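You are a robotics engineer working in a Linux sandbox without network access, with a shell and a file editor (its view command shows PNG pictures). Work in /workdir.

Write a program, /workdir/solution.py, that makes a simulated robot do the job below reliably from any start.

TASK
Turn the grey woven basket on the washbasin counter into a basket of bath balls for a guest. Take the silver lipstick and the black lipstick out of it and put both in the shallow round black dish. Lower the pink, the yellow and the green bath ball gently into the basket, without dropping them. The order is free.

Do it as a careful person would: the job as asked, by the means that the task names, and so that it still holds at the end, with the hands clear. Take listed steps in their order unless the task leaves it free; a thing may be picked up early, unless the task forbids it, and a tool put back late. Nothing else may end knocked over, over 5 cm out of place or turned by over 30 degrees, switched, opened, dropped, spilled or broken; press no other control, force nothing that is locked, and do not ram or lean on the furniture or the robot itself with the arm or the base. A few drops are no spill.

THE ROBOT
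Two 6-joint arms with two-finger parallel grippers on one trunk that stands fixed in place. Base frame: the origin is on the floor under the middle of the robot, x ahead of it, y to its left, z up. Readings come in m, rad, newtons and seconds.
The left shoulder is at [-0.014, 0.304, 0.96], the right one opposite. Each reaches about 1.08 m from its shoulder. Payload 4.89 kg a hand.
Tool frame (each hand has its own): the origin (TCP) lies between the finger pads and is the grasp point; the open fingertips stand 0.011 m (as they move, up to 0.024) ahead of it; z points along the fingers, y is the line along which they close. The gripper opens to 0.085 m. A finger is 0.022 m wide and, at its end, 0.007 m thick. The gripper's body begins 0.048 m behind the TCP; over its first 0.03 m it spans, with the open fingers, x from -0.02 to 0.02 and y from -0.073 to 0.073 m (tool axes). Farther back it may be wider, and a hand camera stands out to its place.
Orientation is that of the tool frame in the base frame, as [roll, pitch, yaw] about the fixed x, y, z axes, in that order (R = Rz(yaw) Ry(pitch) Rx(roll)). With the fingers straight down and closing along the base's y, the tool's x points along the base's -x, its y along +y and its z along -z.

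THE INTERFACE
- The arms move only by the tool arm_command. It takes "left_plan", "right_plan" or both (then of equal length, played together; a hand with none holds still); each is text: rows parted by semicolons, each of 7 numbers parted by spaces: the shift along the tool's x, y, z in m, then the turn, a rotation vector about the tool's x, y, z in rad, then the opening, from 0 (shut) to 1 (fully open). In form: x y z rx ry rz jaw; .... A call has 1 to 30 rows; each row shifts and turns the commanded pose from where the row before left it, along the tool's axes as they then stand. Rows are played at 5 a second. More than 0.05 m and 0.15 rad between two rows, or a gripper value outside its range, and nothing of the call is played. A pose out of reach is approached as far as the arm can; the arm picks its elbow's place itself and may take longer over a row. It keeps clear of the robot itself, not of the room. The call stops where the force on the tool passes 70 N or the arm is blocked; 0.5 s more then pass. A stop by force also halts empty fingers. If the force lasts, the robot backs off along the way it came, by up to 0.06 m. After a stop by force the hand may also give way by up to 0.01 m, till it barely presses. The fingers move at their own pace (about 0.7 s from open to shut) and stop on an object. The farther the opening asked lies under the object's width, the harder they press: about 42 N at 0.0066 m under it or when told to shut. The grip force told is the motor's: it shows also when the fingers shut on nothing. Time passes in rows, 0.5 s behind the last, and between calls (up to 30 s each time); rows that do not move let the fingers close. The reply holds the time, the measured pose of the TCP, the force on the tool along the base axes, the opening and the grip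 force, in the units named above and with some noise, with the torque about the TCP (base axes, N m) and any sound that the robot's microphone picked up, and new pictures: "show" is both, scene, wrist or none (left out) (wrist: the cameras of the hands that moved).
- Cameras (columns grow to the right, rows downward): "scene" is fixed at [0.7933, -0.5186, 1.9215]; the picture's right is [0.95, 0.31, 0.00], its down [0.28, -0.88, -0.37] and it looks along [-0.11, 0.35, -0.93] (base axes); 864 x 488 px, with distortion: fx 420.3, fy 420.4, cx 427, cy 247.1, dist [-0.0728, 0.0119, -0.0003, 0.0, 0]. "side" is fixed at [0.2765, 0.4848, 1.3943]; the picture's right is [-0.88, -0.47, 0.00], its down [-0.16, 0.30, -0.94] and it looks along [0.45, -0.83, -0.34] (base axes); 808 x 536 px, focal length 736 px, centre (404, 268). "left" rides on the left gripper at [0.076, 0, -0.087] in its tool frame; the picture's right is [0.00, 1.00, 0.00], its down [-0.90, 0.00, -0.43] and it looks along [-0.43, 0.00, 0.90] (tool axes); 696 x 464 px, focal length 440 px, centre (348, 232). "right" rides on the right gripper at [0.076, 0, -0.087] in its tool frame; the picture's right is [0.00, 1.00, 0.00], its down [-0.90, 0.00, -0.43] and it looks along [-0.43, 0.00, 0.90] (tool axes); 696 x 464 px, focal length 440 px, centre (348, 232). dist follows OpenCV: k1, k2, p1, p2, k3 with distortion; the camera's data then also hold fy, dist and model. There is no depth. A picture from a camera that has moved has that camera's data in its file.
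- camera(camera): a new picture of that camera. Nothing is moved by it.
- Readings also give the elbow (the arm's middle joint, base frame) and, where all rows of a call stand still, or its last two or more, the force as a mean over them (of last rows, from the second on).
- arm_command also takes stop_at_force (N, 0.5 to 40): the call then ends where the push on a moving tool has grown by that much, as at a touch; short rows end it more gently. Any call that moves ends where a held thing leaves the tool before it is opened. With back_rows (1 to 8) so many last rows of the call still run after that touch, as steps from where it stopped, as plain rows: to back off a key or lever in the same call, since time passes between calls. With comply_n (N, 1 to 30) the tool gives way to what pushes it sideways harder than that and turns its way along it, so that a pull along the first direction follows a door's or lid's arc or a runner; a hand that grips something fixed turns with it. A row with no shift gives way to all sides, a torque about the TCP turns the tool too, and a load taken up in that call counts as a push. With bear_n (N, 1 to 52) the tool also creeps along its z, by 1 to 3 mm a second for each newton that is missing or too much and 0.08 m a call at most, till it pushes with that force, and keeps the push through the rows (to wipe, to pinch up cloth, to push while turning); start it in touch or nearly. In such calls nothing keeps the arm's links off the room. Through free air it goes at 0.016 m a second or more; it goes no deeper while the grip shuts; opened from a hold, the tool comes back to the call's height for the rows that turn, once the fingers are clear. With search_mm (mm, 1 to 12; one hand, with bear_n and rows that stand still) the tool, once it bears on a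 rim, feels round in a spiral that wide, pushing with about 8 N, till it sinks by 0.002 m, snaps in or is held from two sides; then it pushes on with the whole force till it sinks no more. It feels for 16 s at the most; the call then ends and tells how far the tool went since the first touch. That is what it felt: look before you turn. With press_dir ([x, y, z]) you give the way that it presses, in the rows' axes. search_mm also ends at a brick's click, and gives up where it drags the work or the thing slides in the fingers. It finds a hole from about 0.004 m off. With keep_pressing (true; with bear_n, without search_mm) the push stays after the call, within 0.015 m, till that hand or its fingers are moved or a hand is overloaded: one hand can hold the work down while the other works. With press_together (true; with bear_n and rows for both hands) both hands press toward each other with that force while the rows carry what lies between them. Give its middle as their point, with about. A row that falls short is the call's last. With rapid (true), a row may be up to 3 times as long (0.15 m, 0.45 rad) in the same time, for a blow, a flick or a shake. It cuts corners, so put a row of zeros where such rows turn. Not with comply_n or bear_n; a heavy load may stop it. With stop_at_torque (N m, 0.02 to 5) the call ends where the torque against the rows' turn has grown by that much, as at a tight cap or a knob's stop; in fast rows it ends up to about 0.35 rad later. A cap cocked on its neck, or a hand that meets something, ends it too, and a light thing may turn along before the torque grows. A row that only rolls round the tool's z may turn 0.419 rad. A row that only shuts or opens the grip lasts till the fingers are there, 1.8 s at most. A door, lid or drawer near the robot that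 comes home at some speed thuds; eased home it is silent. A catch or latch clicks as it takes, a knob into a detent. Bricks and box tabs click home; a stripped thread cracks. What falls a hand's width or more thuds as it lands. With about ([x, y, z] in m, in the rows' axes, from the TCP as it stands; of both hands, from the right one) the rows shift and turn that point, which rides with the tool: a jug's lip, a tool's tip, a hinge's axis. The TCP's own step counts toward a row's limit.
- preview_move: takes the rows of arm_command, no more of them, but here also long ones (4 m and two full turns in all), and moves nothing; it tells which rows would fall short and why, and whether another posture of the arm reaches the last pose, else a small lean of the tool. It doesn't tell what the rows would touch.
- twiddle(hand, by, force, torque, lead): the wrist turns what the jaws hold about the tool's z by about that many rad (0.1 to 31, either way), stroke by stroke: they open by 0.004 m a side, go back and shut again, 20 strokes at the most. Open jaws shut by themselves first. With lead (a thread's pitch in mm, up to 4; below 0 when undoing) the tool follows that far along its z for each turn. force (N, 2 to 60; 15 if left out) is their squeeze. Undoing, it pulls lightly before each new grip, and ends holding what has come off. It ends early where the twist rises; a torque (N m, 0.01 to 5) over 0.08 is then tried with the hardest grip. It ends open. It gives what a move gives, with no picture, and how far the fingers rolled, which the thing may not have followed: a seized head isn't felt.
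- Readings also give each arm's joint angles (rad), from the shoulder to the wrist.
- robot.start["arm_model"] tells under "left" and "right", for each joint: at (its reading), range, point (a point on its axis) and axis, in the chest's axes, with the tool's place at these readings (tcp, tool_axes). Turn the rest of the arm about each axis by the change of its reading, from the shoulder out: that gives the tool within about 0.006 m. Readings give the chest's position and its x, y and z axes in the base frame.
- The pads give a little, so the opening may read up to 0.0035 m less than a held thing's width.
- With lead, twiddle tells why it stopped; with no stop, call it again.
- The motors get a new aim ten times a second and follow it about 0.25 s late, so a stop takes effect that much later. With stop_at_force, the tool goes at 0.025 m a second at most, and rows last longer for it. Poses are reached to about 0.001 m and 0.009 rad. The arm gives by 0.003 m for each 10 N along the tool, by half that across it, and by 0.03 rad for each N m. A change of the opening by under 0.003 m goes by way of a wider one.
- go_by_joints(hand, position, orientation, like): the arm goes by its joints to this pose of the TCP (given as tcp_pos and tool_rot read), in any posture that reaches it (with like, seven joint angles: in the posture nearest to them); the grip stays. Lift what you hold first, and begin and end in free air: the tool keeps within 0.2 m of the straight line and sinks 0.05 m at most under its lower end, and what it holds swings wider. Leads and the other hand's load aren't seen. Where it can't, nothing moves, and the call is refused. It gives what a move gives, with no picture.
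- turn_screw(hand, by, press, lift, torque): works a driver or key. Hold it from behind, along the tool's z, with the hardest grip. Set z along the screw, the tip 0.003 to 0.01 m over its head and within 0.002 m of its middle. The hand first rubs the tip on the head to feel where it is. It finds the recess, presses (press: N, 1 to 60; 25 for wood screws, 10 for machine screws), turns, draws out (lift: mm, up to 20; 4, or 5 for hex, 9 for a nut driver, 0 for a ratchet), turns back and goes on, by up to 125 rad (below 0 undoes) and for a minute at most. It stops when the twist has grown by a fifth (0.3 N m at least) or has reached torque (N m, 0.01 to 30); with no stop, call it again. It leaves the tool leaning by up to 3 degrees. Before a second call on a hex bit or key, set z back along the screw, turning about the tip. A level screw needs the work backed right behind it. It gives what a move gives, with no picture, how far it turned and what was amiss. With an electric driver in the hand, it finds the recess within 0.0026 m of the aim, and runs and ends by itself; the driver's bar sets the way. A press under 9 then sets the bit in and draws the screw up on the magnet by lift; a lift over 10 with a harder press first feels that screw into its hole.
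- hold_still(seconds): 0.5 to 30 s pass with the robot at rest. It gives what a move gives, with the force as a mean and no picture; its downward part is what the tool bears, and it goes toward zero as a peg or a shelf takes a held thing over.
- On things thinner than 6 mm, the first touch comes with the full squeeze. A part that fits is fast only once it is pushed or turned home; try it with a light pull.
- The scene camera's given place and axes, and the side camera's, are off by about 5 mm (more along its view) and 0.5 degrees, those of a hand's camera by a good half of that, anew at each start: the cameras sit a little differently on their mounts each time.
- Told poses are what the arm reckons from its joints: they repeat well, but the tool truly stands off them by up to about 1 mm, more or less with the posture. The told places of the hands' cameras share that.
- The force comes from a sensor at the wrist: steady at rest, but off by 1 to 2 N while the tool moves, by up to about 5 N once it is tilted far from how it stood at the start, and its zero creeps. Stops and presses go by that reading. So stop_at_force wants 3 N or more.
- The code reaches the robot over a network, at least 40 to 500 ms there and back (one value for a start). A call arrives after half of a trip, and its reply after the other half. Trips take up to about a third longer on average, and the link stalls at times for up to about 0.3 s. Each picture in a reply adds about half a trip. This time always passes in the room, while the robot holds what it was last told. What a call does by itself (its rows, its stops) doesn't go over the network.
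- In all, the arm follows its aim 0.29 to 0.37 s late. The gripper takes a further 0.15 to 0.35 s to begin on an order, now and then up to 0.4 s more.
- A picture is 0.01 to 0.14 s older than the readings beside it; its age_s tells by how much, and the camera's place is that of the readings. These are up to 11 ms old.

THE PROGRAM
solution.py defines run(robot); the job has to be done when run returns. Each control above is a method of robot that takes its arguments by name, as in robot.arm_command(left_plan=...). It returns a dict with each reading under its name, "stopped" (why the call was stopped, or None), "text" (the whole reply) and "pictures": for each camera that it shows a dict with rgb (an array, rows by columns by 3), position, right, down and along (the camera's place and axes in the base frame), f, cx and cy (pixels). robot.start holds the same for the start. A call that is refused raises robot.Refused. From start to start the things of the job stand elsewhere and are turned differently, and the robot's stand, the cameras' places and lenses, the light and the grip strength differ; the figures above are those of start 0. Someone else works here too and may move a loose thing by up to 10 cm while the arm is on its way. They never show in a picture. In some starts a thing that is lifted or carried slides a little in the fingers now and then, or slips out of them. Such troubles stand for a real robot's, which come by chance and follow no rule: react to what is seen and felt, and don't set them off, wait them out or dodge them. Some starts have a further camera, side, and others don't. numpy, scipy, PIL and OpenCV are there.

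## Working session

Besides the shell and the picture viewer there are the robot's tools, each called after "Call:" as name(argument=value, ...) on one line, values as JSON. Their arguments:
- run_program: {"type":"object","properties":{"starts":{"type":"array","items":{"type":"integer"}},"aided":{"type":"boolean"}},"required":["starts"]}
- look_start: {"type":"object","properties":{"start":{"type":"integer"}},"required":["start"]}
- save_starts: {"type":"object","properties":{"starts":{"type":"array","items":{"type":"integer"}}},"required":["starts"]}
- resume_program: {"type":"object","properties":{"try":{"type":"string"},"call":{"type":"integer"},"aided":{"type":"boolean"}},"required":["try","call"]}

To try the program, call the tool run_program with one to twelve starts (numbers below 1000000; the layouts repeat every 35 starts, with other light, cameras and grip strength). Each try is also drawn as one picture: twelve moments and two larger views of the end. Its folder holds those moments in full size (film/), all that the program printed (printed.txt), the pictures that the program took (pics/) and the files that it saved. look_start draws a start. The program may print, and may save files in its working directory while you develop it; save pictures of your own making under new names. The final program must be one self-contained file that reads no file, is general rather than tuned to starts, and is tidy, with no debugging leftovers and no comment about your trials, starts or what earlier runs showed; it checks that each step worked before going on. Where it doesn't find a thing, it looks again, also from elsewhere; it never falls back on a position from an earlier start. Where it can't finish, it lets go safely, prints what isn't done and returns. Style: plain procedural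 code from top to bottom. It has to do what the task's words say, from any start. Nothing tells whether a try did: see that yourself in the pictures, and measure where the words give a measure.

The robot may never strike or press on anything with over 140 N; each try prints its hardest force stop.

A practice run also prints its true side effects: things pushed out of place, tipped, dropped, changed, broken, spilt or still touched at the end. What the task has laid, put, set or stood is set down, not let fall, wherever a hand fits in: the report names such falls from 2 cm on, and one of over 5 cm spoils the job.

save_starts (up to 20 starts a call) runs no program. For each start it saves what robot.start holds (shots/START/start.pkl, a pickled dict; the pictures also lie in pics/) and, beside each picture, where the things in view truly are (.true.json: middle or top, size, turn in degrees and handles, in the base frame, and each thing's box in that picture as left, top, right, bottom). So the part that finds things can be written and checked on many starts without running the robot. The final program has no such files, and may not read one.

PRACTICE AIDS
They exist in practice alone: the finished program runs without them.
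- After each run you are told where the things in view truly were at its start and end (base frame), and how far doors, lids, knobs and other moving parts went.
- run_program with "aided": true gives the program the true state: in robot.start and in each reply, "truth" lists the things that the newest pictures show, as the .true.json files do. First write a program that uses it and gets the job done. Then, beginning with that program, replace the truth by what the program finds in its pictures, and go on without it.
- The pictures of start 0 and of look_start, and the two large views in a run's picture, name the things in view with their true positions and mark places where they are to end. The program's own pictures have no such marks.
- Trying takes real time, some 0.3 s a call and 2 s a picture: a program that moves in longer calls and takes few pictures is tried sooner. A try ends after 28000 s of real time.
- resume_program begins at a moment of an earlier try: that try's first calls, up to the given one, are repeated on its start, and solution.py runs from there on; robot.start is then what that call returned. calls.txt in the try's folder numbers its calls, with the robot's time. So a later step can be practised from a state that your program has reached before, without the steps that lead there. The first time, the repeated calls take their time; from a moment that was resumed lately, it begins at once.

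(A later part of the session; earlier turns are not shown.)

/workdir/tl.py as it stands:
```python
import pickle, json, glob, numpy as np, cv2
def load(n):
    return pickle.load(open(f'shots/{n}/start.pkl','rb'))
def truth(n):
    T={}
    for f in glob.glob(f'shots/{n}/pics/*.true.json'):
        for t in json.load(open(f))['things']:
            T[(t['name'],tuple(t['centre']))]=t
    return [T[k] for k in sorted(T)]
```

View /workdir/v/scenes0.png

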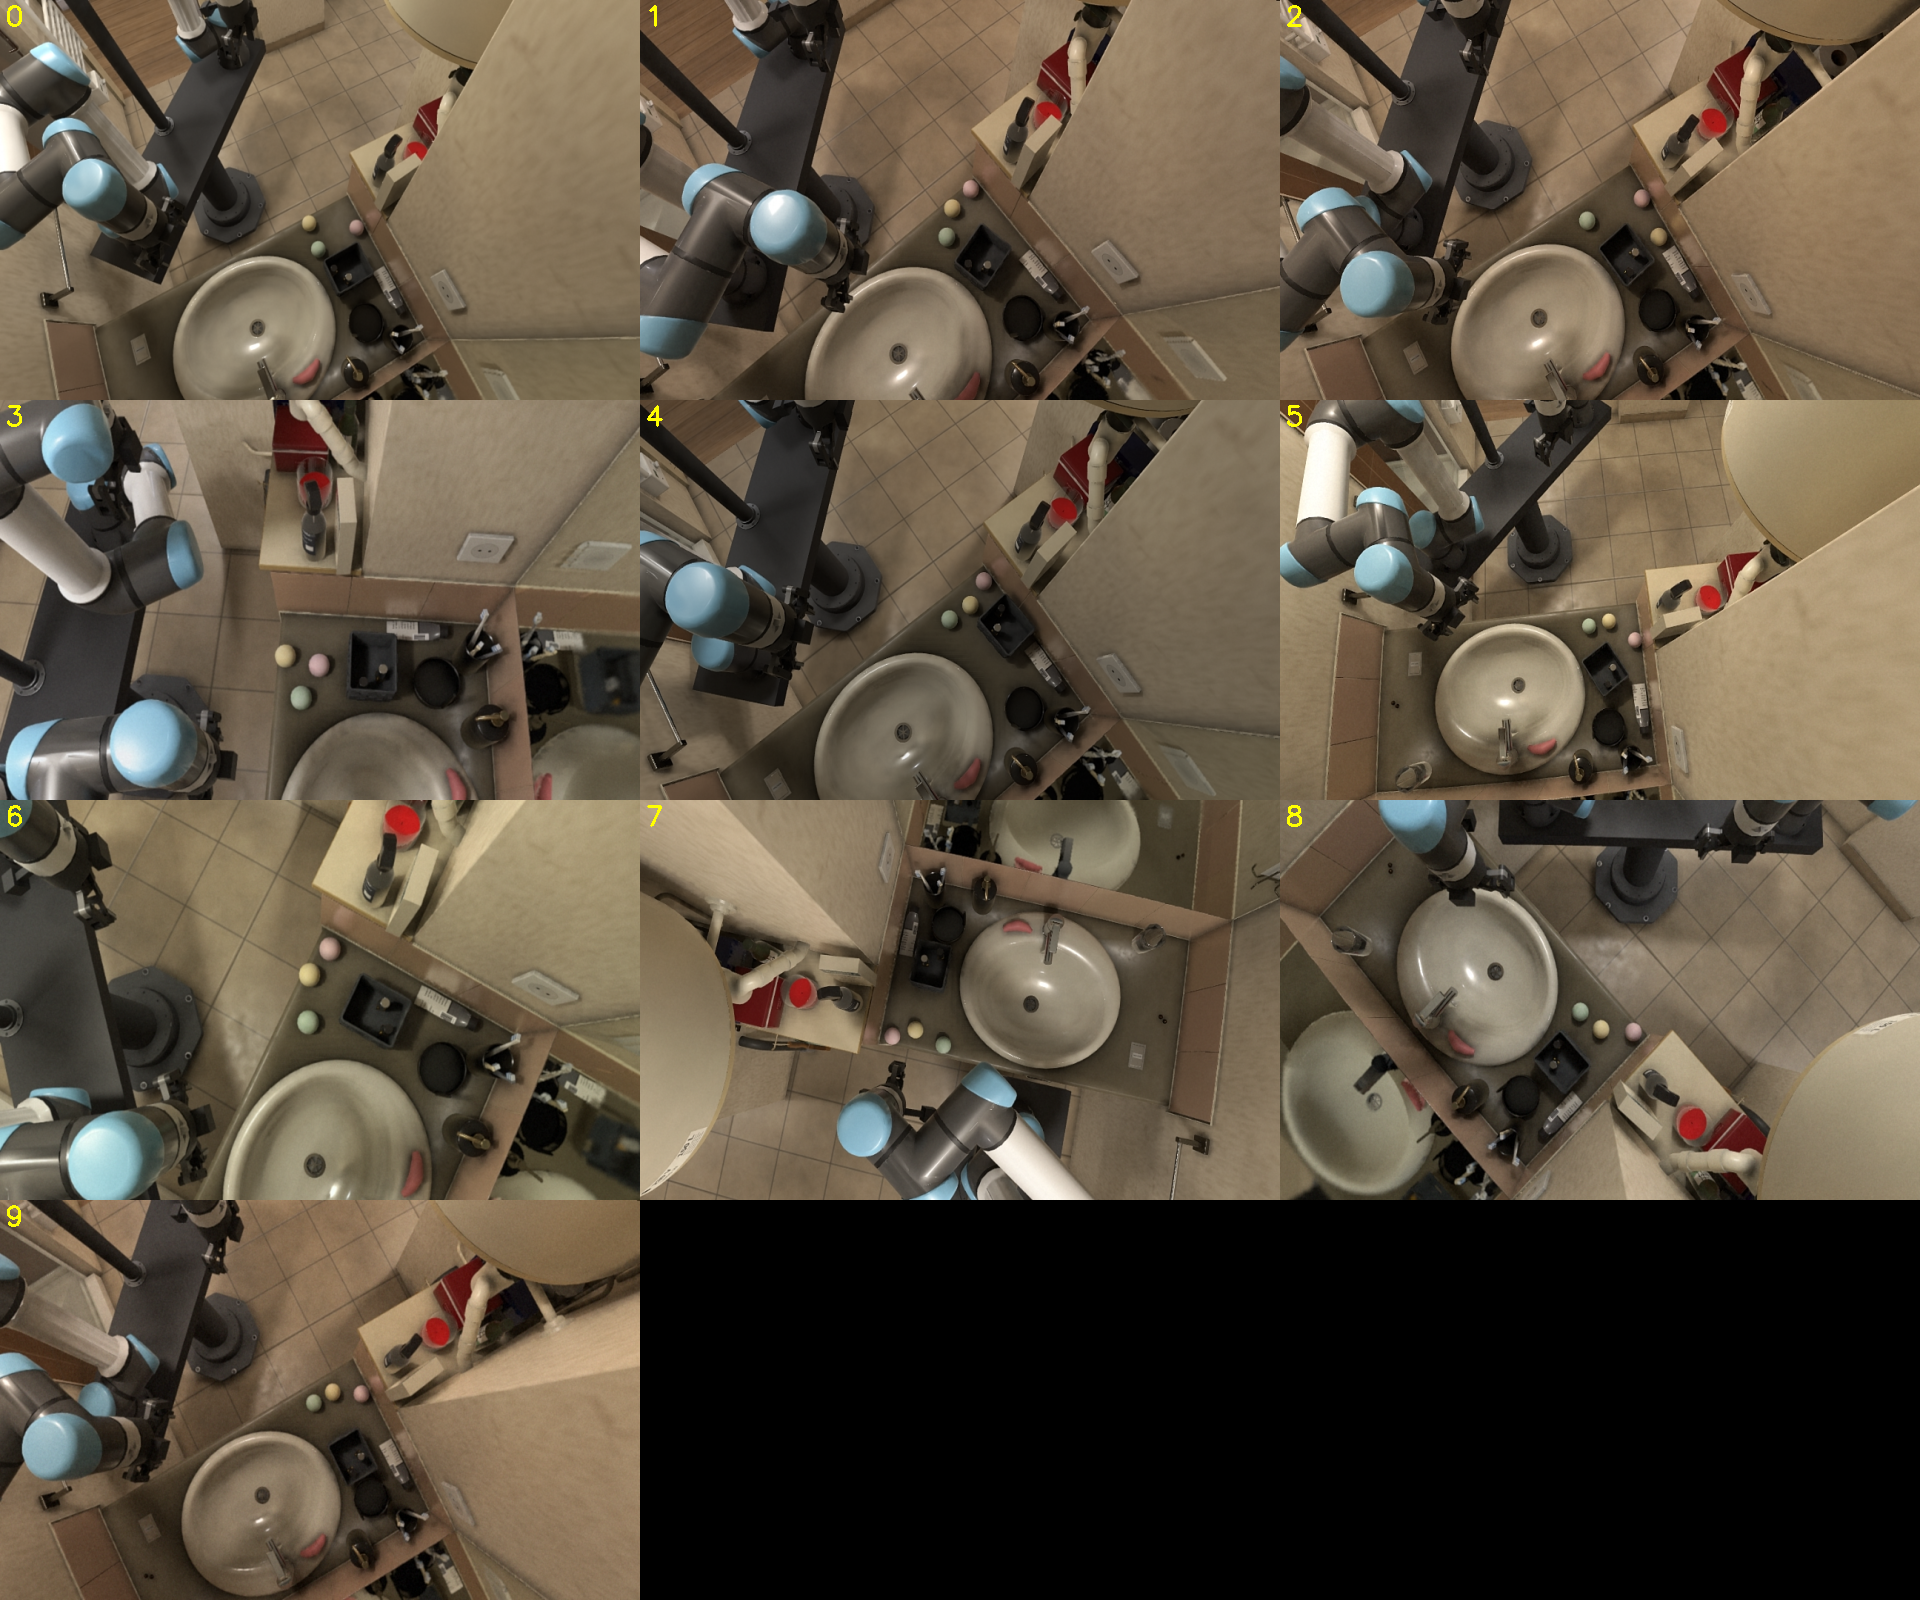

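Call:
save_starts(starts=[20,21,22,23,24,25,26,27,28,29,30,31,32,33,34])

```text
shots/20: start.pkl, pics/000_scene.true.json, pics/000_right.true.json, pics/000_left.true.json, pics/000_side.true.json
shots/21: start.pkl, pics/000_scene.true.json, pics/000_right.true.json, pics/000_left.true.json, pics/000_side.true.json
shots/22: start.pkl, pics/000_scene.true.json, pics/000_right.true.json, pics/000_left.true.json, pics/000_side.true.json
shots/23: start.pkl, pics/000_scene.true.json, pics/000_right.true.json, pics/000_left.true.json, pics/000_side.true.json
shots/24: start.pkl, pics/000_scene.true.json, pics/000_right.true.json, pics/000_left.true.json, pics/000_side.true.json
shots/25: start.pkl, pics/000_scene.true.json, pics/000_right.true.json, pics/000_left.true.json, pics/000_side.true.json
shots/26: start.pkl, pics/000_scene.true.json, pics/000_right.true.json, pics/000_left.true.json, pics/000_side.true.json
shots/27: start.pkl, pics/000_scene.true.json, pics/000_right.true.json, pics/000_left.true.json, pics/000_side.true.json
shots/28: start.pkl, pics/000_scene.true.json, pics/000_right.true.json, pics/000_left.true.json, pics/000_side.true.json
shots/29: start.pkl, pics/000_scene.true.json, pics/000_right.true.json, pics/000_left.true.json, pics/000_side.true.json
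shots/30: start.pkl, pics/000_scene.true.json, pics/000_right.true.json, pics/000_left.true.json, pics/000_side.true.json
shots/31: start.pkl, pics/000_scene.true.json, pics/000_right.true.json, pics/000_left.true.json, pics/000_side.true.json
shots/32: start.pkl, pics/000_scene.true.json, pics/000_right.true.json, pics/000_left.true.json, pics/000_side.true.json
shots/33: start.pkl, pics/000_scene.true.json, pics/000_right.true.json, pics/000_left.true.json, pics/000_side.true.json
shots/34: start.pkl, pics/000_scene.true.json, pics/000_right.true.json, pics/000_left.true.json, pics/000_side.true.json
```

```bash
cd /workdir; cat >> tl.py <<'E'
def project(p, P):
    P=np.atleast_2d(np.asarray(P,float)); d=P-np.asarray(p['position'])
    z=d@np.asarray(p['along']); x=d@np.asarray(p['right'])/z; y=d@np.asarray(p['down'])/z
    if p.get('dist') is not None:
        k1,k2,p1,p2,k3=p['dist']; r2=x*x+y*y; g=1+k1*r2+k2*r2*r2+k3*r2**3
        x,y=x*g+2*p1*x*y+p2*(r2+2*x*x), y*g+p1*(r2+2*y*y)+2*p2*x*y
    return np.stack([p['f']*x+p['cx'], p.get('fy',p['f'])*y+p['cy']],-1)
def ortho(p, c, yaw, w, h, res, z):
    u=np.array([np.cos(yaw),np.sin(yaw),0]); v=np.array([-np.sin(yaw),np.cos(yaw),0])
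    a=(np.arange(int(w/res))+.5)*res-w/2; b=h/2-(np.arange(int(h/res))+.5)*res
    A,B=np.meshgrid(a,b); P=np.array([c[0],c[1],z])+A[...,None]*u+B[...,None]*v
    q=project(p,P.reshape(-1,3)).reshape(*A.shape,2).astype(np.float32)
    return cv2.remap(p['rgb'],q[...,0],q[...,1],cv2.INTER_CUBIC)
def get(T,name): return [t for t in T if t['name']==name]
E
python3 -c "
from tl import *
for n in range(35):
    s=load(n); T=truth(n); p=s['pictures']['scene']
    d=get(T,'ring dish')[0]; b=get(T,'woven basket')[0]
    print(n,'side' in s['pictures'],'L',s['left_tcp_pos'],'R',s['right_tcp_pos'],'dish',d['centre'][:2],d['yaw'],'basket',b['centre'][:2],b['yaw'],p['model'] if 'model' in p else None, len(get(T,'bath fizzer')))
"
```

```text
0 True L [0.3844, 0.054, 1.2726] R [0.4141, -0.4537, 1.238] dish [0.92, -0.437] -135.0 basket [0.82, -0.311] -135.0 radial 3
1 True L [0.3868, 0.0284, 1.2407] R [0.5243, -0.4165, 1.2147] dish [0.92, -0.437] -135.0 basket [0.794, -0.299] -122.0 radial 3
2 True L [0.3874, -0.0183, 1.2379] R [0.4505, -0.4667, 1.2036] dish [0.92, -0.437] -135.0 basket [0.793, -0.318] -37.0 radial 3
3 True L [0.3321, 0.2002, 1.2956] R [0.5238, -0.2, 1.198] dish [0.96, 0.041] -90.0 basket [0.8, 0.06] -90.0 radial 3
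4 True L [0.3882, 0.008, 1.2463] R [0.4121, -0.3801, 1.253] dish [0.92, -0.437] -135.0 basket [0.836, -0.235] 140.0 radial 3
5 True L [0.3878, -0.0113, 1.2148] R [0.4922, -0.4952, 1.2251] dish [0.956, -0.473] -135.0 basket [0.837, -0.344] -15.0 radial 3
6 True L [0.3876, 0.0105, 1.2399] R [0.435, -0.353, 1.227] dish [0.92, -0.437] -135.0 basket [0.802, -0.276] -45.0 radial 3
7 True L [0.387, -0.0268, 1.1861] R [0.4019, -0.4821, 1.2336] dish [0.391, -0.96] 180.0 basket [0.416, -0.818] -91.0 radial 3
8 True L [0.3847, 0.0488, 1.2051] R [0.4858, -0.4497, 1.2523] dish [0.92, -0.437] -135.0 basket [0.82, -0.311] -135.0 radial 3
9 True L [0.3872, 0.0149, 1.1961] R [0.3928, -0.3994, 1.2605] dish [0.92, -0.437] -135.0 basket [0.822, -0.336] -45.0 radial 3
10 True L [0.3829, 0.2816, 1.0677] R [0.5118, -0.3093, 1.1965] dish [1.01, -0.109] -90.0 basket [0.85, -0.09] -90.0 radial 3
11 True L [0.3877, -0.0038, 1.2323] R [0.4614, -0.4411, 1.2459] dish [0.92, -0.437] -135.0 basket [0.809, -0.314] 29.0 radial 3
12 True L [0.3867, 0.0329, 1.2278] R [0.4939, -0.3803, 1.1978] dish [0.92, -0.437] -135.0 basket [0.813, -0.308] 41.0 radial 3
13 True L [0.3881, 0.0026, 1.2551] R [0.3939, -0.3986, 1.283] dish [0.896, -0.467] 118.0 basket [0.801, -0.343] -139.0 radial 3
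14 True L [0.4741, -0.0126, 1.1649] R [0.4306, -0.3589, 1.2574] dish [0.885, -0.473] -135.0 basket [0.775, -0.356] -37.0 radial 3
15 True L [0.3865, 0.0336, 1.1886] R [0.3868, -0.4765, 1.2391] dish [0.885, -0.473] -135.0 basket [0.785, -0.346] -135.0 radial 3
16 True L [0.3881, -0.0058, 1.2564] R [0.4481, -0.4327, 1.2428] dish [0.92, -0.437] -135.0 basket [0.82, -0.311] -135.0 radial 3
17 True L [0.3882, 0.0065, 1.2263] R [0.3735, -0.4182, 1.267] dish [0.92, -0.437] -135.0 basket [0.825, -0.348] -137.0 radial 3
18 True L [0.3863, 0.0383, 1.2587] R [0.3905, -0.4021, 1.2801] dish [0.92, -0.437] -135.0 basket [0.82, -0.311] -135.0 radial 3
19 True L [0.3863, 0.0382, 1.2615] R [0.5314, -0.5468, 1.2014] dish [0.92, -0.437] -135.0 basket [0.798, -0.306] 34.0 radial 3
20 True L [0.3861, 0.0417, 1.2295] R [0.4272, -0.4831, 1.2683] dish [0.92, -0.437] -135.0 basket [0.825, -0.342] 49.0 radial 3
21 True L [0.385, -0.0486, 1.1852] R [0.3249, -0.4572, 1.1945] dish [0.708, -0.649] -135.0 basket [0.596, -0.544] 142.0 radial 3
22 True L [0.3877, -0.0155, 1.2654] R [0.4053, -0.3872, 1.2757] dish [0.885, -0.473] -135.0 basket [0.785, -0.346] -135.0 radial 3
23 True L [0.3877, -0.0065, 1.2811] R [0.4255, -0.3643, 1.2824] dish [0.88, -0.418] -113.0 basket [0.808, -0.275] -141.0 radial 3
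24 True L [0.388, -0.014, 1.192] R [0.4382, -0.448, 1.1894] dish [0.92, -0.437] -135.0 basket [0.81, -0.334] 150.0 radial 3
25 True L [0.3872, 0.0253, 1.2299] R [0.4442, -0.4236, 1.2255] dish [0.92, -0.437] -135.0 basket [0.804, -0.299] -44.0 radial 3
26 True L [0.3849, 0.0503, 1.2155] R [0.4295, -0.3601, 1.2883] dish [0.905, -0.4] -34.0 basket [0.782, -0.312] -130.0 radial 3
27 True L [0.3879, 0.0182, 1.228] R [0.456, -0.5114, 1.2451] dish [0.905, -0.456] -26.0 basket [0.811, -0.337] -141.0 radial 3
28 True L [0.4308, 0.358, 1.2945] R [0.3877, -0.0221, 1.1997] dish [0.96, 0.241] -90.0 basket [0.8, 0.26] -90.0 radial 3
29 True L [0.3881, -0.0042, 1.2462] R [0.4096, -0.3835, 1.2878] dish [0.885, -0.473] -135.0 basket [0.785, -0.346] -135.0 radial 3
30 True L [0.3852, 0.0418, 1.2641] R [0.4247, -0.3659, 1.2889] dish [0.92, -0.437] -135.0 basket [0.82, -0.311] -135.0 radial 3
31 True L [0.3521, 0.1629, 1.2951] R [0.4509, -0.1477, 1.2117] dish [0.96, 0.041] -90.0 basket [0.777, 0.032] -73.0 radial 3
32 True L [0.3844, 0.0542, 1.2005] R [0.4633, -0.4797, 1.1887] dish [0.92, -0.437] -135.0 basket [0.806, -0.332] -128.0 radial 3
33 True L [0.3835, 0.282, 1.068] R [0.371, -0.114, 1.2756] dish [1.01, -0.009] -90.0 basket [0.86, -0.003] 17.0 radial 3
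34 True L [0.3861, -0.0373, 1.2521] R [0.1497, -0.7931, 1.2924] dish [0.391, -0.96] 180.0 basket [0.41, -0.8] 180.0 radial 3
```

```bash
cd /workdir; python3 -c "
from tl import *
s=load(3); im=s['pictures']['scene']['rgb'][:,:,::-1]
c=im[200:440,340:740]; c=(255*(c/255.)**0.6).astype(np.uint8)
cv2.imwrite('v/a.png',cv2.resize(c,None,fx=3.5,fy=3.5,interpolation=cv2.INTER_CUBIC))
"
```

```text
(no output)
```

View /workdir/v/a.png

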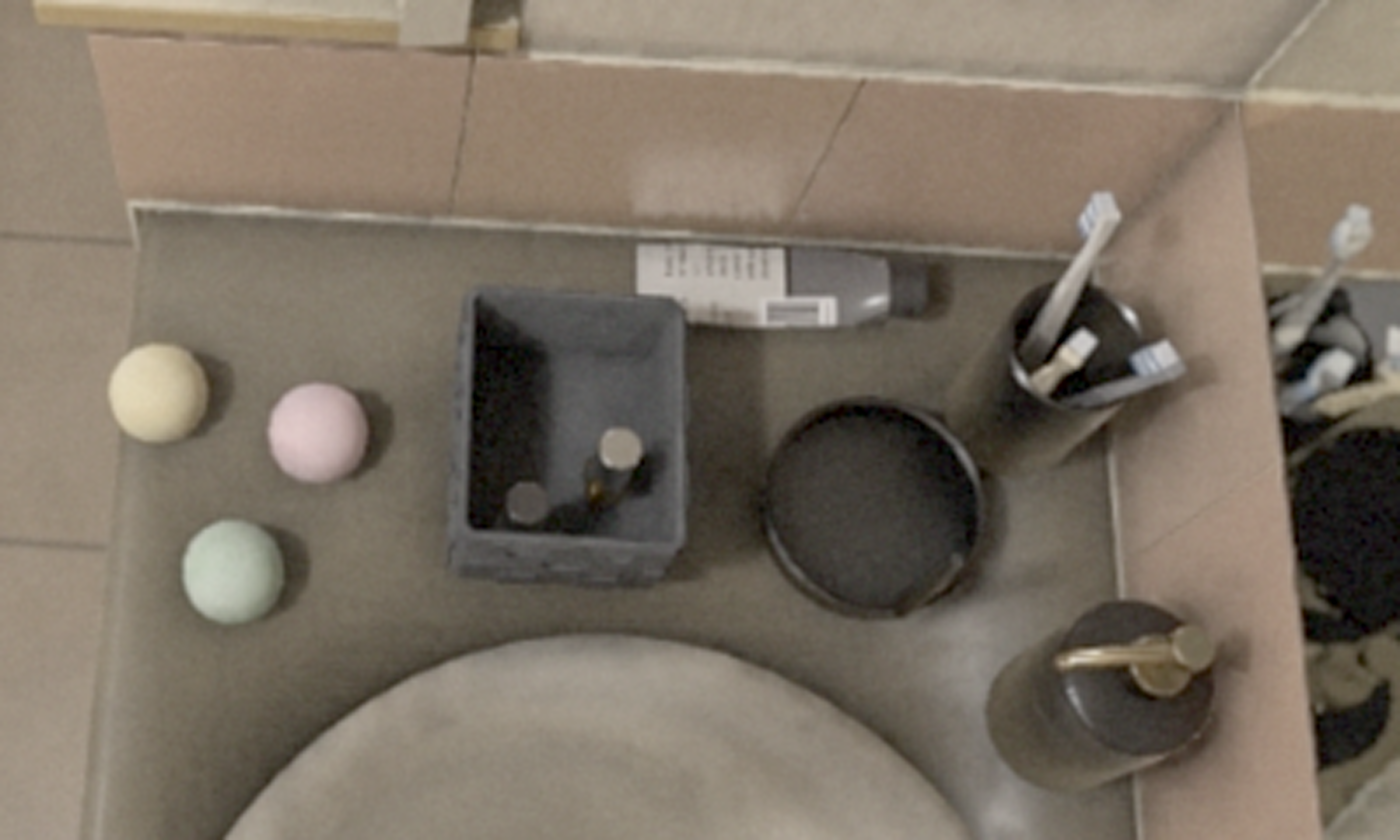

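```bash
cd /workdir; cat >> tl.py <<'E'
def room(n):
    """true room frame: origin at default dish place, angle of depth axis"""
    T=truth(n); d=get(T,'ring dish')[0]
    if n%35 in (13,23,26,27): return np.array([0.92,-0.437]), np.radians(-45)
    return np.array(d['centre'][:2]), np.radians(d['yaw']+90)
def toroom(n,P):
    o,a=room(n); d=np.asarray(P)[...,:2]-o
    return np.stack([d[...,0]*np.cos(a)+d[...,1]*np.sin(a), -d[...,0]*np.sin(a)+d[...,1]*np.cos(a)],-1)
def fromroom(n,q):
    o,a=room(n); q=np.asarray(q,float)
    return o+np.stack([q[...,0]*np.cos(a)-q[...,1]*np.sin(a), q[...,0]*np.sin(a)+q[...,1]*np.cos(a)],-1)
def gam(im,g=0.6): return (255*(im/255.)**g).astype(np.uint8)
E
python3 -c "
from tl import *
ims=[]
for n in range(35):
    s=load(n); p=s['pictures']['scene']; o,a=room(n)
    im=ortho(p,fromroom(n,[-0.12,0.0]),a,0.66,0.48,0.002,0.85)[:,:,::-1]
    im=gam(im,0.7).copy(); cv2.putText(im,str(n),(5,25),0,0.8,(0,255,255),2); ims.append(im)
    T=truth(n)
    b=get(T,'woven basket')[0]
    print(n,'basket',toroom(n,b['centre']).round(3),round((b['yaw']-np.degrees(a))%360),'balls',[toroom(n,t['centre']).round(3).tolist() for t in get(T,'bath fizzer')],'dish',toroom(n,get(T,'ring dish')[0]['centre']).round(3), 'robot', toroom(n,[0,0]).round(2), round(np.degrees(a)))
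ims.append(np.zeros_like(ims[0]))
cv2.imwrite('v/a.png',np.vstack([np.hstack(ims[i*6:i*6+6]) for i in range(6)]))
"
```

```text
0 basket [-0.16   0.018] 270 balls [[-0.356, -0.026], [-0.264, -0.037], [-0.265, 0.117]] dish [0. 0.] robot [-0.96 -0.34] -45
1 basket [-0.187  0.008] 283 balls [[-0.3, -0.031], [-0.352, 0.033], [-0.361, 0.113]] dish [0. 0.] robot [-0.96 -0.34] -45
2 basket [-0.174 -0.006] 8 balls [[-0.315, -0.053], [-0.281, 0.125], [-0.163, 0.11]] dish [0. 0.] robot [-0.96 -0.34] -45
3 basket [-0.16   0.019] 270 balls [[-0.368, 0.039], [-0.322, -0.052], [-0.284, 0.023]] dish [0. 0.] robot [-0.96 -0.04] 0
4 basket [-0.202  0.083] 185 balls [[-0.32, -0.034], [-0.315, 0.042], [-0.344, 0.117]] dish [0. 0.] robot [-0.96 -0.34] -45
5 basket [-0.175  0.007] 30 balls [[-0.321, -0.035], [-0.33, 0.039], [-0.259, 0.126]] dish [0. 0.] robot [-1.01 -0.34] -45
6 basket [-0.197  0.03 ] 0 balls [[-0.324, -0.057], [-0.368, 0.035], [-0.351, 0.109]] dish [0. 0.] robot [-0.96 -0.34] -45
7 basket [-0.142  0.025] 359 balls [[-0.355, -0.058], [-0.33, 0.039], [-0.363, 0.108]] dish [-0.  0.] robot [-0.96 -0.39] 270
8 basket [-0.16   0.018] 270 balls [[-0.285, -0.04], [-0.297, 0.037], [-0.361, 0.11]] dish [0. 0.] robot [-0.96 -0.34] -45
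9 basket [-0.141  0.002] 0 balls [[-0.33, -0.03], [-0.33, 0.038], [-0.281, 0.118]] dish [0. 0.] robot [-0.96 -0.34] -45
10 basket [-0.16   0.019] 270 balls [[-0.352, 0.004], [-0.275, 0.127], [-0.27, 0.046]] dish [0. 0.] robot [-1.01  0.11] 0
11 basket [-0.165  0.008] 74 balls [[-0.304, -0.057], [-0.365, 0.03], [-0.361, 0.109]] dish [0. 0.] robot [-0.96 -0.34] -45
12 basket [-0.167  0.016] 86 balls [[-0.271, -0.037], [-0.33, 0.038], [-0.276, 0.118]] dish [0. 0.] robot [-0.96 -0.34] -45
13 basket [-0.151 -0.018] 266 balls [[-0.284, -0.086], [-0.28, -0.011], [-0.26, 0.059]] dish [ 0.004 -0.038] robot [-0.96 -0.34] -45
14 basket [-0.161  0.005] 8 balls [[-0.33, 0.039], [-0.358, 0.102], [-0.197, 0.114]] dish [0. 0.] robot [-0.96 -0.29] -45
15 basket [-0.161  0.019] 270 balls [[-0.328, -0.045], [-0.349, 0.109], [-0.262, 0.095]] dish [0. 0.] robot [-0.96 -0.29] -45
16 basket [-0.16   0.018] 270 balls [[-0.363, -0.043], [-0.271, -0.04], [-0.339, 0.12]] dish [0. 0.] robot [-0.96 -0.34] -45
17 basket [-0.13  -0.004] 268 balls [[-0.311, -0.016], [-0.296, 0.062], [-0.2, 0.127]] dish [0. 0.] robot [-0.96 -0.34] -45
18 basket [-0.16   0.018] 270 balls [[-0.336, -0.002], [-0.264, -0.01], [-0.356, 0.108]] dish [0. 0.] robot [-0.96 -0.34] -45
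19 basket [-0.179  0.006] 79 balls [[-0.368, -0.046], [-0.3, -0.031], [-0.362, 0.105]] dish [0. 0.] robot [-0.96 -0.34] -45
20 basket [-0.134 -0.   ] 94 balls [[-0.361, -0.007], [-0.236, -0.028], [-0.281, 0.117]] dish [0. 0.] robot [-0.96 -0.34] -45
21 basket [-0.153 -0.005] 187 balls [[-0.299, -0.032], [-0.364, 0.125], [-0.28, 0.107]] dish [0. 0.] robot [-0.96 -0.04] -45
22 basket [-0.161  0.019] 270 balls [[-0.35, -0.037], [-0.347, 0.046], [-0.262, 0.081]] dish [0. 0.] robot [-0.96 -0.29] -45
23 basket [-0.194  0.035] 264 balls [[-0.3, -0.031], [-0.33, 0.038], [-0.332, 0.121]] dish [-0.042 -0.015] robot [-0.96 -0.34] -45
24 basket [-0.151 -0.005] 195 balls [[-0.288, -0.037], [-0.351, 0.074], [-0.269, 0.12]] dish [0. 0.] robot [-0.96 -0.34] -45
25 basket [-0.18   0.016] 1 balls [[-0.303, -0.058], [-0.291, 0.038], [-0.31, 0.109]] dish [0. 0.] robot [-0.96 -0.34] -45
26 basket [-0.186 -0.009] 275 balls [[-0.318, -0.049], [-0.33, 0.038], [-0.304, 0.126]] dish [-0.037  0.016] robot [-0.96 -0.34] -45
27 basket [-0.148 -0.006] 264 balls [[-0.316, -0.037], [-0.257, 0.035], [-0.263, 0.122]] dish [ 0.003 -0.024] robot [-0.96 -0.34] -45
28 basket [-0.16   0.019] 270 balls [[-0.326, 0.123], [-0.292, 0.039], [-0.271, -0.057]] dish [0. 0.] robot [-0.96 -0.24] 0
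29 basket [-0.161  0.019] 270 balls [[-0.33, 0.039], [-0.361, 0.112], [-0.26, 0.04]] dish [0. 0.] robot [-0.96 -0.29] -45
30 basket [-0.16   0.018] 270 balls [[-0.349, -0.042], [-0.33, 0.038], [-0.262, 0.04]] dish [0. 0.] robot [-0.96 -0.34] -45
31 basket [-0.183 -0.009] 287 balls [[-0.33, 0.039], [-0.321, 0.121], [-0.312, -0.047]] dish [0. 0.] robot [-0.96 -0.04] 0
32 basket [-0.155 -0.006] 277 balls [[-0.335, -0.047], [-0.341, 0.041], [-0.31, 0.109]] dish [0. 0.] robot [-0.96 -0.34] -45
33 basket [-0.15   0.006] 17 balls [[-0.343, 0.125], [-0.341, 0.038], [-0.333, -0.032]] dish [0. 0.] robot [-1.01  0.01] 0
34 basket [-0.16   0.019] 270 balls [[-0.368, 0.01], [-0.283, 0.039], [-0.31, 0.109]] dish [-0.  0.] robot [-0.96 -0.39] 270
```

View /workdir/v/a.png

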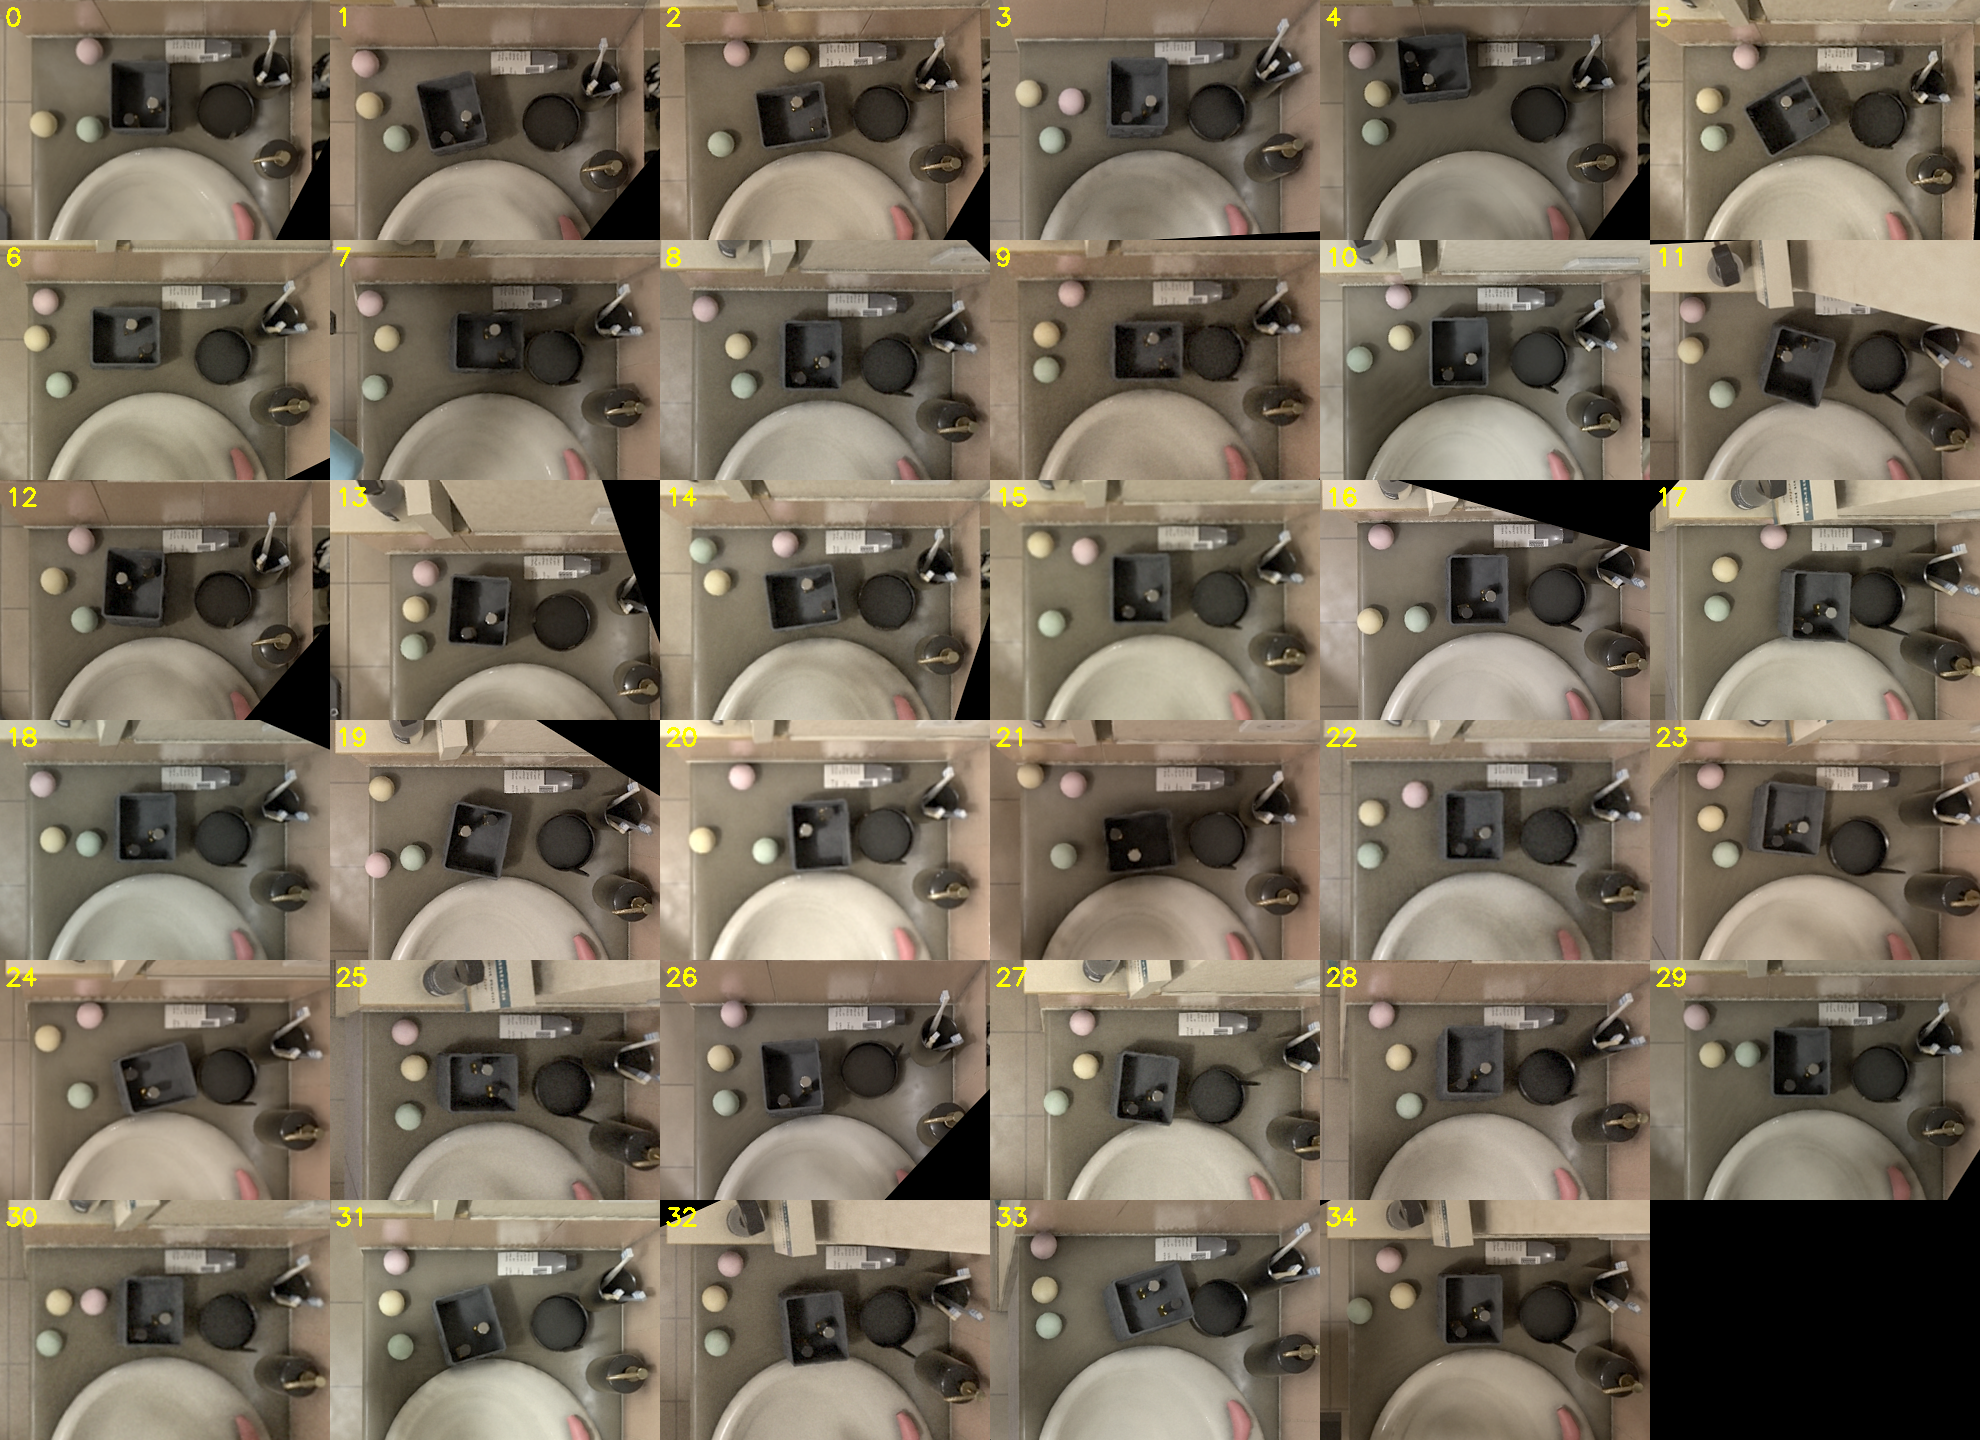

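```bash
cd /workdir
sed -i 's/    if n%35 in (13,23,26,27): return/    if n%35==13: return np.array([0.956,-0.473]), np.radians(-45)\n    if n%35 in (23,26,27): return/' tl.py
python3 -c "
from tl import *
ims=[]
for n in (3,25,28,7):
    s=load(n); im=gam(s['pictures']['side']['rgb'][:,:,::-1],0.8); ims.append(im)
cv2.imwrite('v/a.png',np.vstack([np.hstack(ims[:2]),np.hstack(ims[2:])]))
seen=set()
for n in range(35):
    for t in truth(n):
        if t['name'] in seen or t['name'] in ('lipstick','lipstick cap','bath fizzer','woven basket','ring dish'): continue
        seen.add(t['name']); print(n,t['name'],toroom(n,t['centre']).round(3),t['centre'][2],t.get('size'),None if 'yaw' not in t else round(t['yaw']-np.degrees(room(n)[1]))%360,t.get('foot_top_z'))
"
```

```text
1 basin tap heat collar [ 0.052 -0.335] 0.936 None None None
1 basin tap lever [ 0.034 -0.335] 0.953 None None None
3 candle glass [-0.312  0.317] 1.117 [0.08, 0.078, 0.078] 270 [1.078, 1.156]
3 first aid tin [-0.348  0.427] 1.111 [0.106, 0.122, 0.066] 270 [1.078, 1.144]
3 first aid tin lid [-0.348  0.427] 1.155 None None None
3 room spray bottle [-0.306  0.192] 1.179 [0.048, 0.054, 0.202] 200 [1.078, 1.28]
3 scent refill box [-0.245  0.187] 1.169 [0.088, 0.03, 0.182] 276 [1.078, 1.26]
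3 spray trigger [-0.315  0.217] 1.238 None None None
10 eucalyptus lotion bottle [-0.245  0.411] 1.159 [0.044, 0.044, 0.162] 290 [1.078, 1.24]
10 eucalyptus lotion bottle cap [-0.245  0.411] 1.237 [0.025, 0.024, 0.018] 290 [1.228, 1.246]
10 green purge knob [-0.371  0.415] 1.352 None None None
10 toilet roll [-0.36   0.717] 1.126 [0.104, 0.104, 0.096] 110 [1.078, 1.174]
10 toothpaste box [-0.326  0.523] 1.13 [0.068, 0.19, 0.105] 273 [1.078, 1.183]
19 soap dispenser pump [ 0.082 -0.1  ] 1.029 None None None
19 worn soap [ 0.031 -0.226] 0.883 [0.1, 0.042, 0.033] 282 [0.867, 0.9]
21 heater stop valve [-0.322  0.38 ] 1.378 None None None
```

View /workdir/v/a.png

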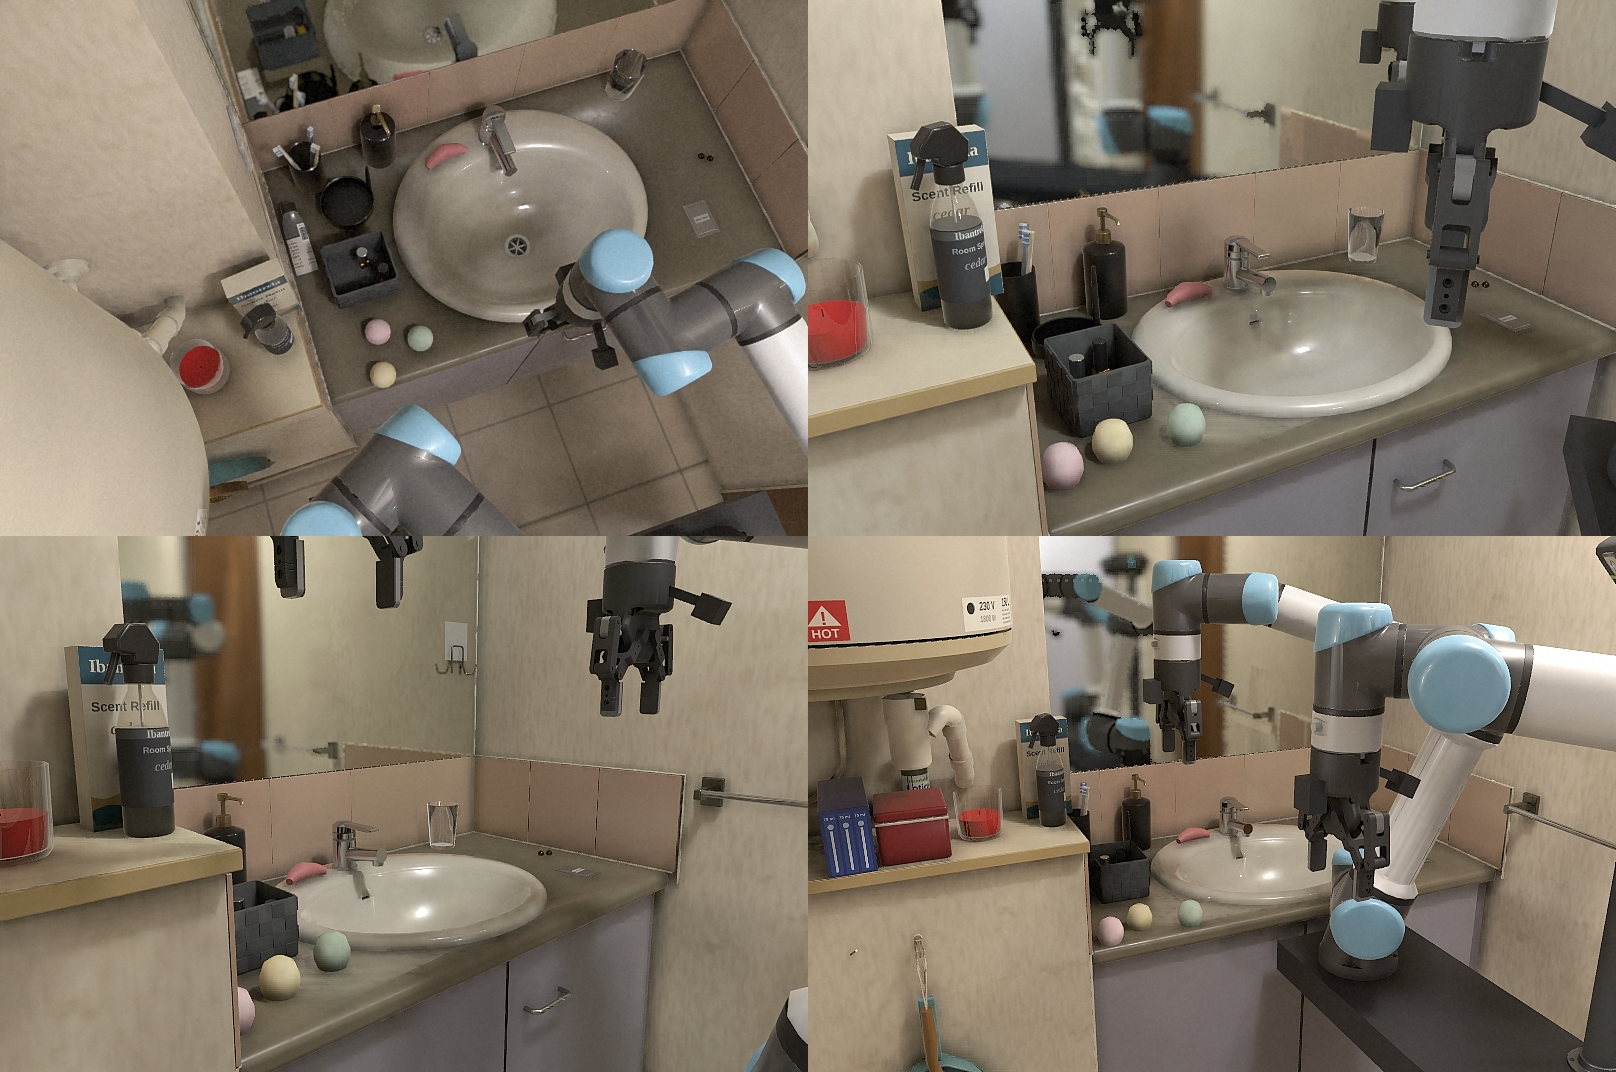

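```bash
cd /workdir; cat > exlib.py <<'E'
import numpy as np, pickle
from scipy.spatial.transform import Rotation as Rot
class S: pass
def pose(r,h): return np.array(r[h+'_tcp_pos']), Rot.from_euler('xyz',r[h+'_tool_rot']).as_matrix()
def down(az, tilt=0.0, taz=0.0):
    """tool x at azimuth az; hand leans by tilt toward azimuth taz"""
    x=np.array([np.cos(az),np.sin(az),0]); z=np.array([0,0,-1.]); R=np.stack([x,np.cross(z,x),z],1)
    return Rot.from_rotvec(tilt*np.array([-np.sin(taz),np.cos(taz),0])).as_matrix()@R
def move(robot,h,p,R,jaw,step=0.04,show='none',still=0,**kw):
    p0,R0=pose(S.last,h); p=np.array(p,float)
    rv=Rot.from_matrix(R0.T@R).as_rotvec()
    n=max(1,int(np.ceil(max(np.linalg.norm(p-p0)/step,np.linalg.norm(rv)/0.14))))
    rows=[]; Rc=R0
    for i in range(n):
        rows.append([*(Rc.T@(p-p0)/n),*(rv/n),jaw]); Rc=Rc@Rot.from_rotvec(rv/n).as_matrix()
    rows+=[[0]*6+[jaw]]*still
    while rows:
        part,rows=rows[:30],rows[30:]
        S.last=robot.arm_command(**{h+'_plan':'; '.join(' '.join('%.5f'%v for v in r) for r in part)},show=show if not rows else 'none',**kw)
        if S.last['stopped']: print('STOP',S.last['stopped']); break
    q,Q=pose(S.last,h)
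    print('at',q,'err mm',((q-p)*1000).round(1),'rot',Rot.from_matrix(Q.T@R).as_rotvec().round(4),'F',S.last[h+'_contact_force'],'open',S.last[h+'_opening'],S.last[h+'_grasp_force'],'t',S.last['clock'])
    return S.last
def things(r,name): return [t for t in r.get('truth',[]) if t['name']==name]
E
cat > ex1.py <<'E'
def run(robot):
    S.last=robot.start; log=[]
    b=things(S.last,'woven basket')[0]; d=things(S.last,'ring dish')[0]
    a=np.radians(d['yaw']+90); u=np.array([np.cos(a),np.sin(a),0]); v=np.array([-np.sin(a),np.cos(a),0]); Z=np.array([0,0,1.])
    c=np.array([*b['centre'][:2],0]); o=np.array([*d['centre'][:2],0])
    def shot(p,R,jaw,show='wrist'):
        r=move(robot,'right',p,R,jaw,show=show,still=1); log.append(r); return r
    r=shot(c-0.06*v+1.15*Z,down(a+np.pi),1); print(r['text'])
    shot(c-0.02*v+0.0*u+1.05*Z,down(a+np.pi),1,'both')
    shot(c+0.076*u+1.08*Z-0.02*v,down(a+np.pi),1)
    shot(c+0.02*u+1.0*Z,down(a+np.pi),0.6)
    shot(c+1.0*Z,down(a-np.pi/2),0.35)
    shot(c+0.04*v+1.08*Z,down(a-np.pi/2),0)
    shot(o+1.08*Z-0.02*u,down(a+np.pi),1)
    shot(c-0.12*u+1.02*Z,down(a+np.pi),1)
    # show the hand to the side camera
    P=c-0.30*u-0.12*v+1.17*Z
    for az,j in ((np.pi,0.6),(np.pi/2*3,0.6),(np.pi/2*3,0.0)):
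        move(robot,'right',P,down(az+0.49),j,still=3); r=robot.camera(camera='side'); log.append(r)
    pickle.dump(log,open('ex1.pkl','wb'))
E
cat exlib.py ex1.py > solution.py
```

```text
(no output)
```

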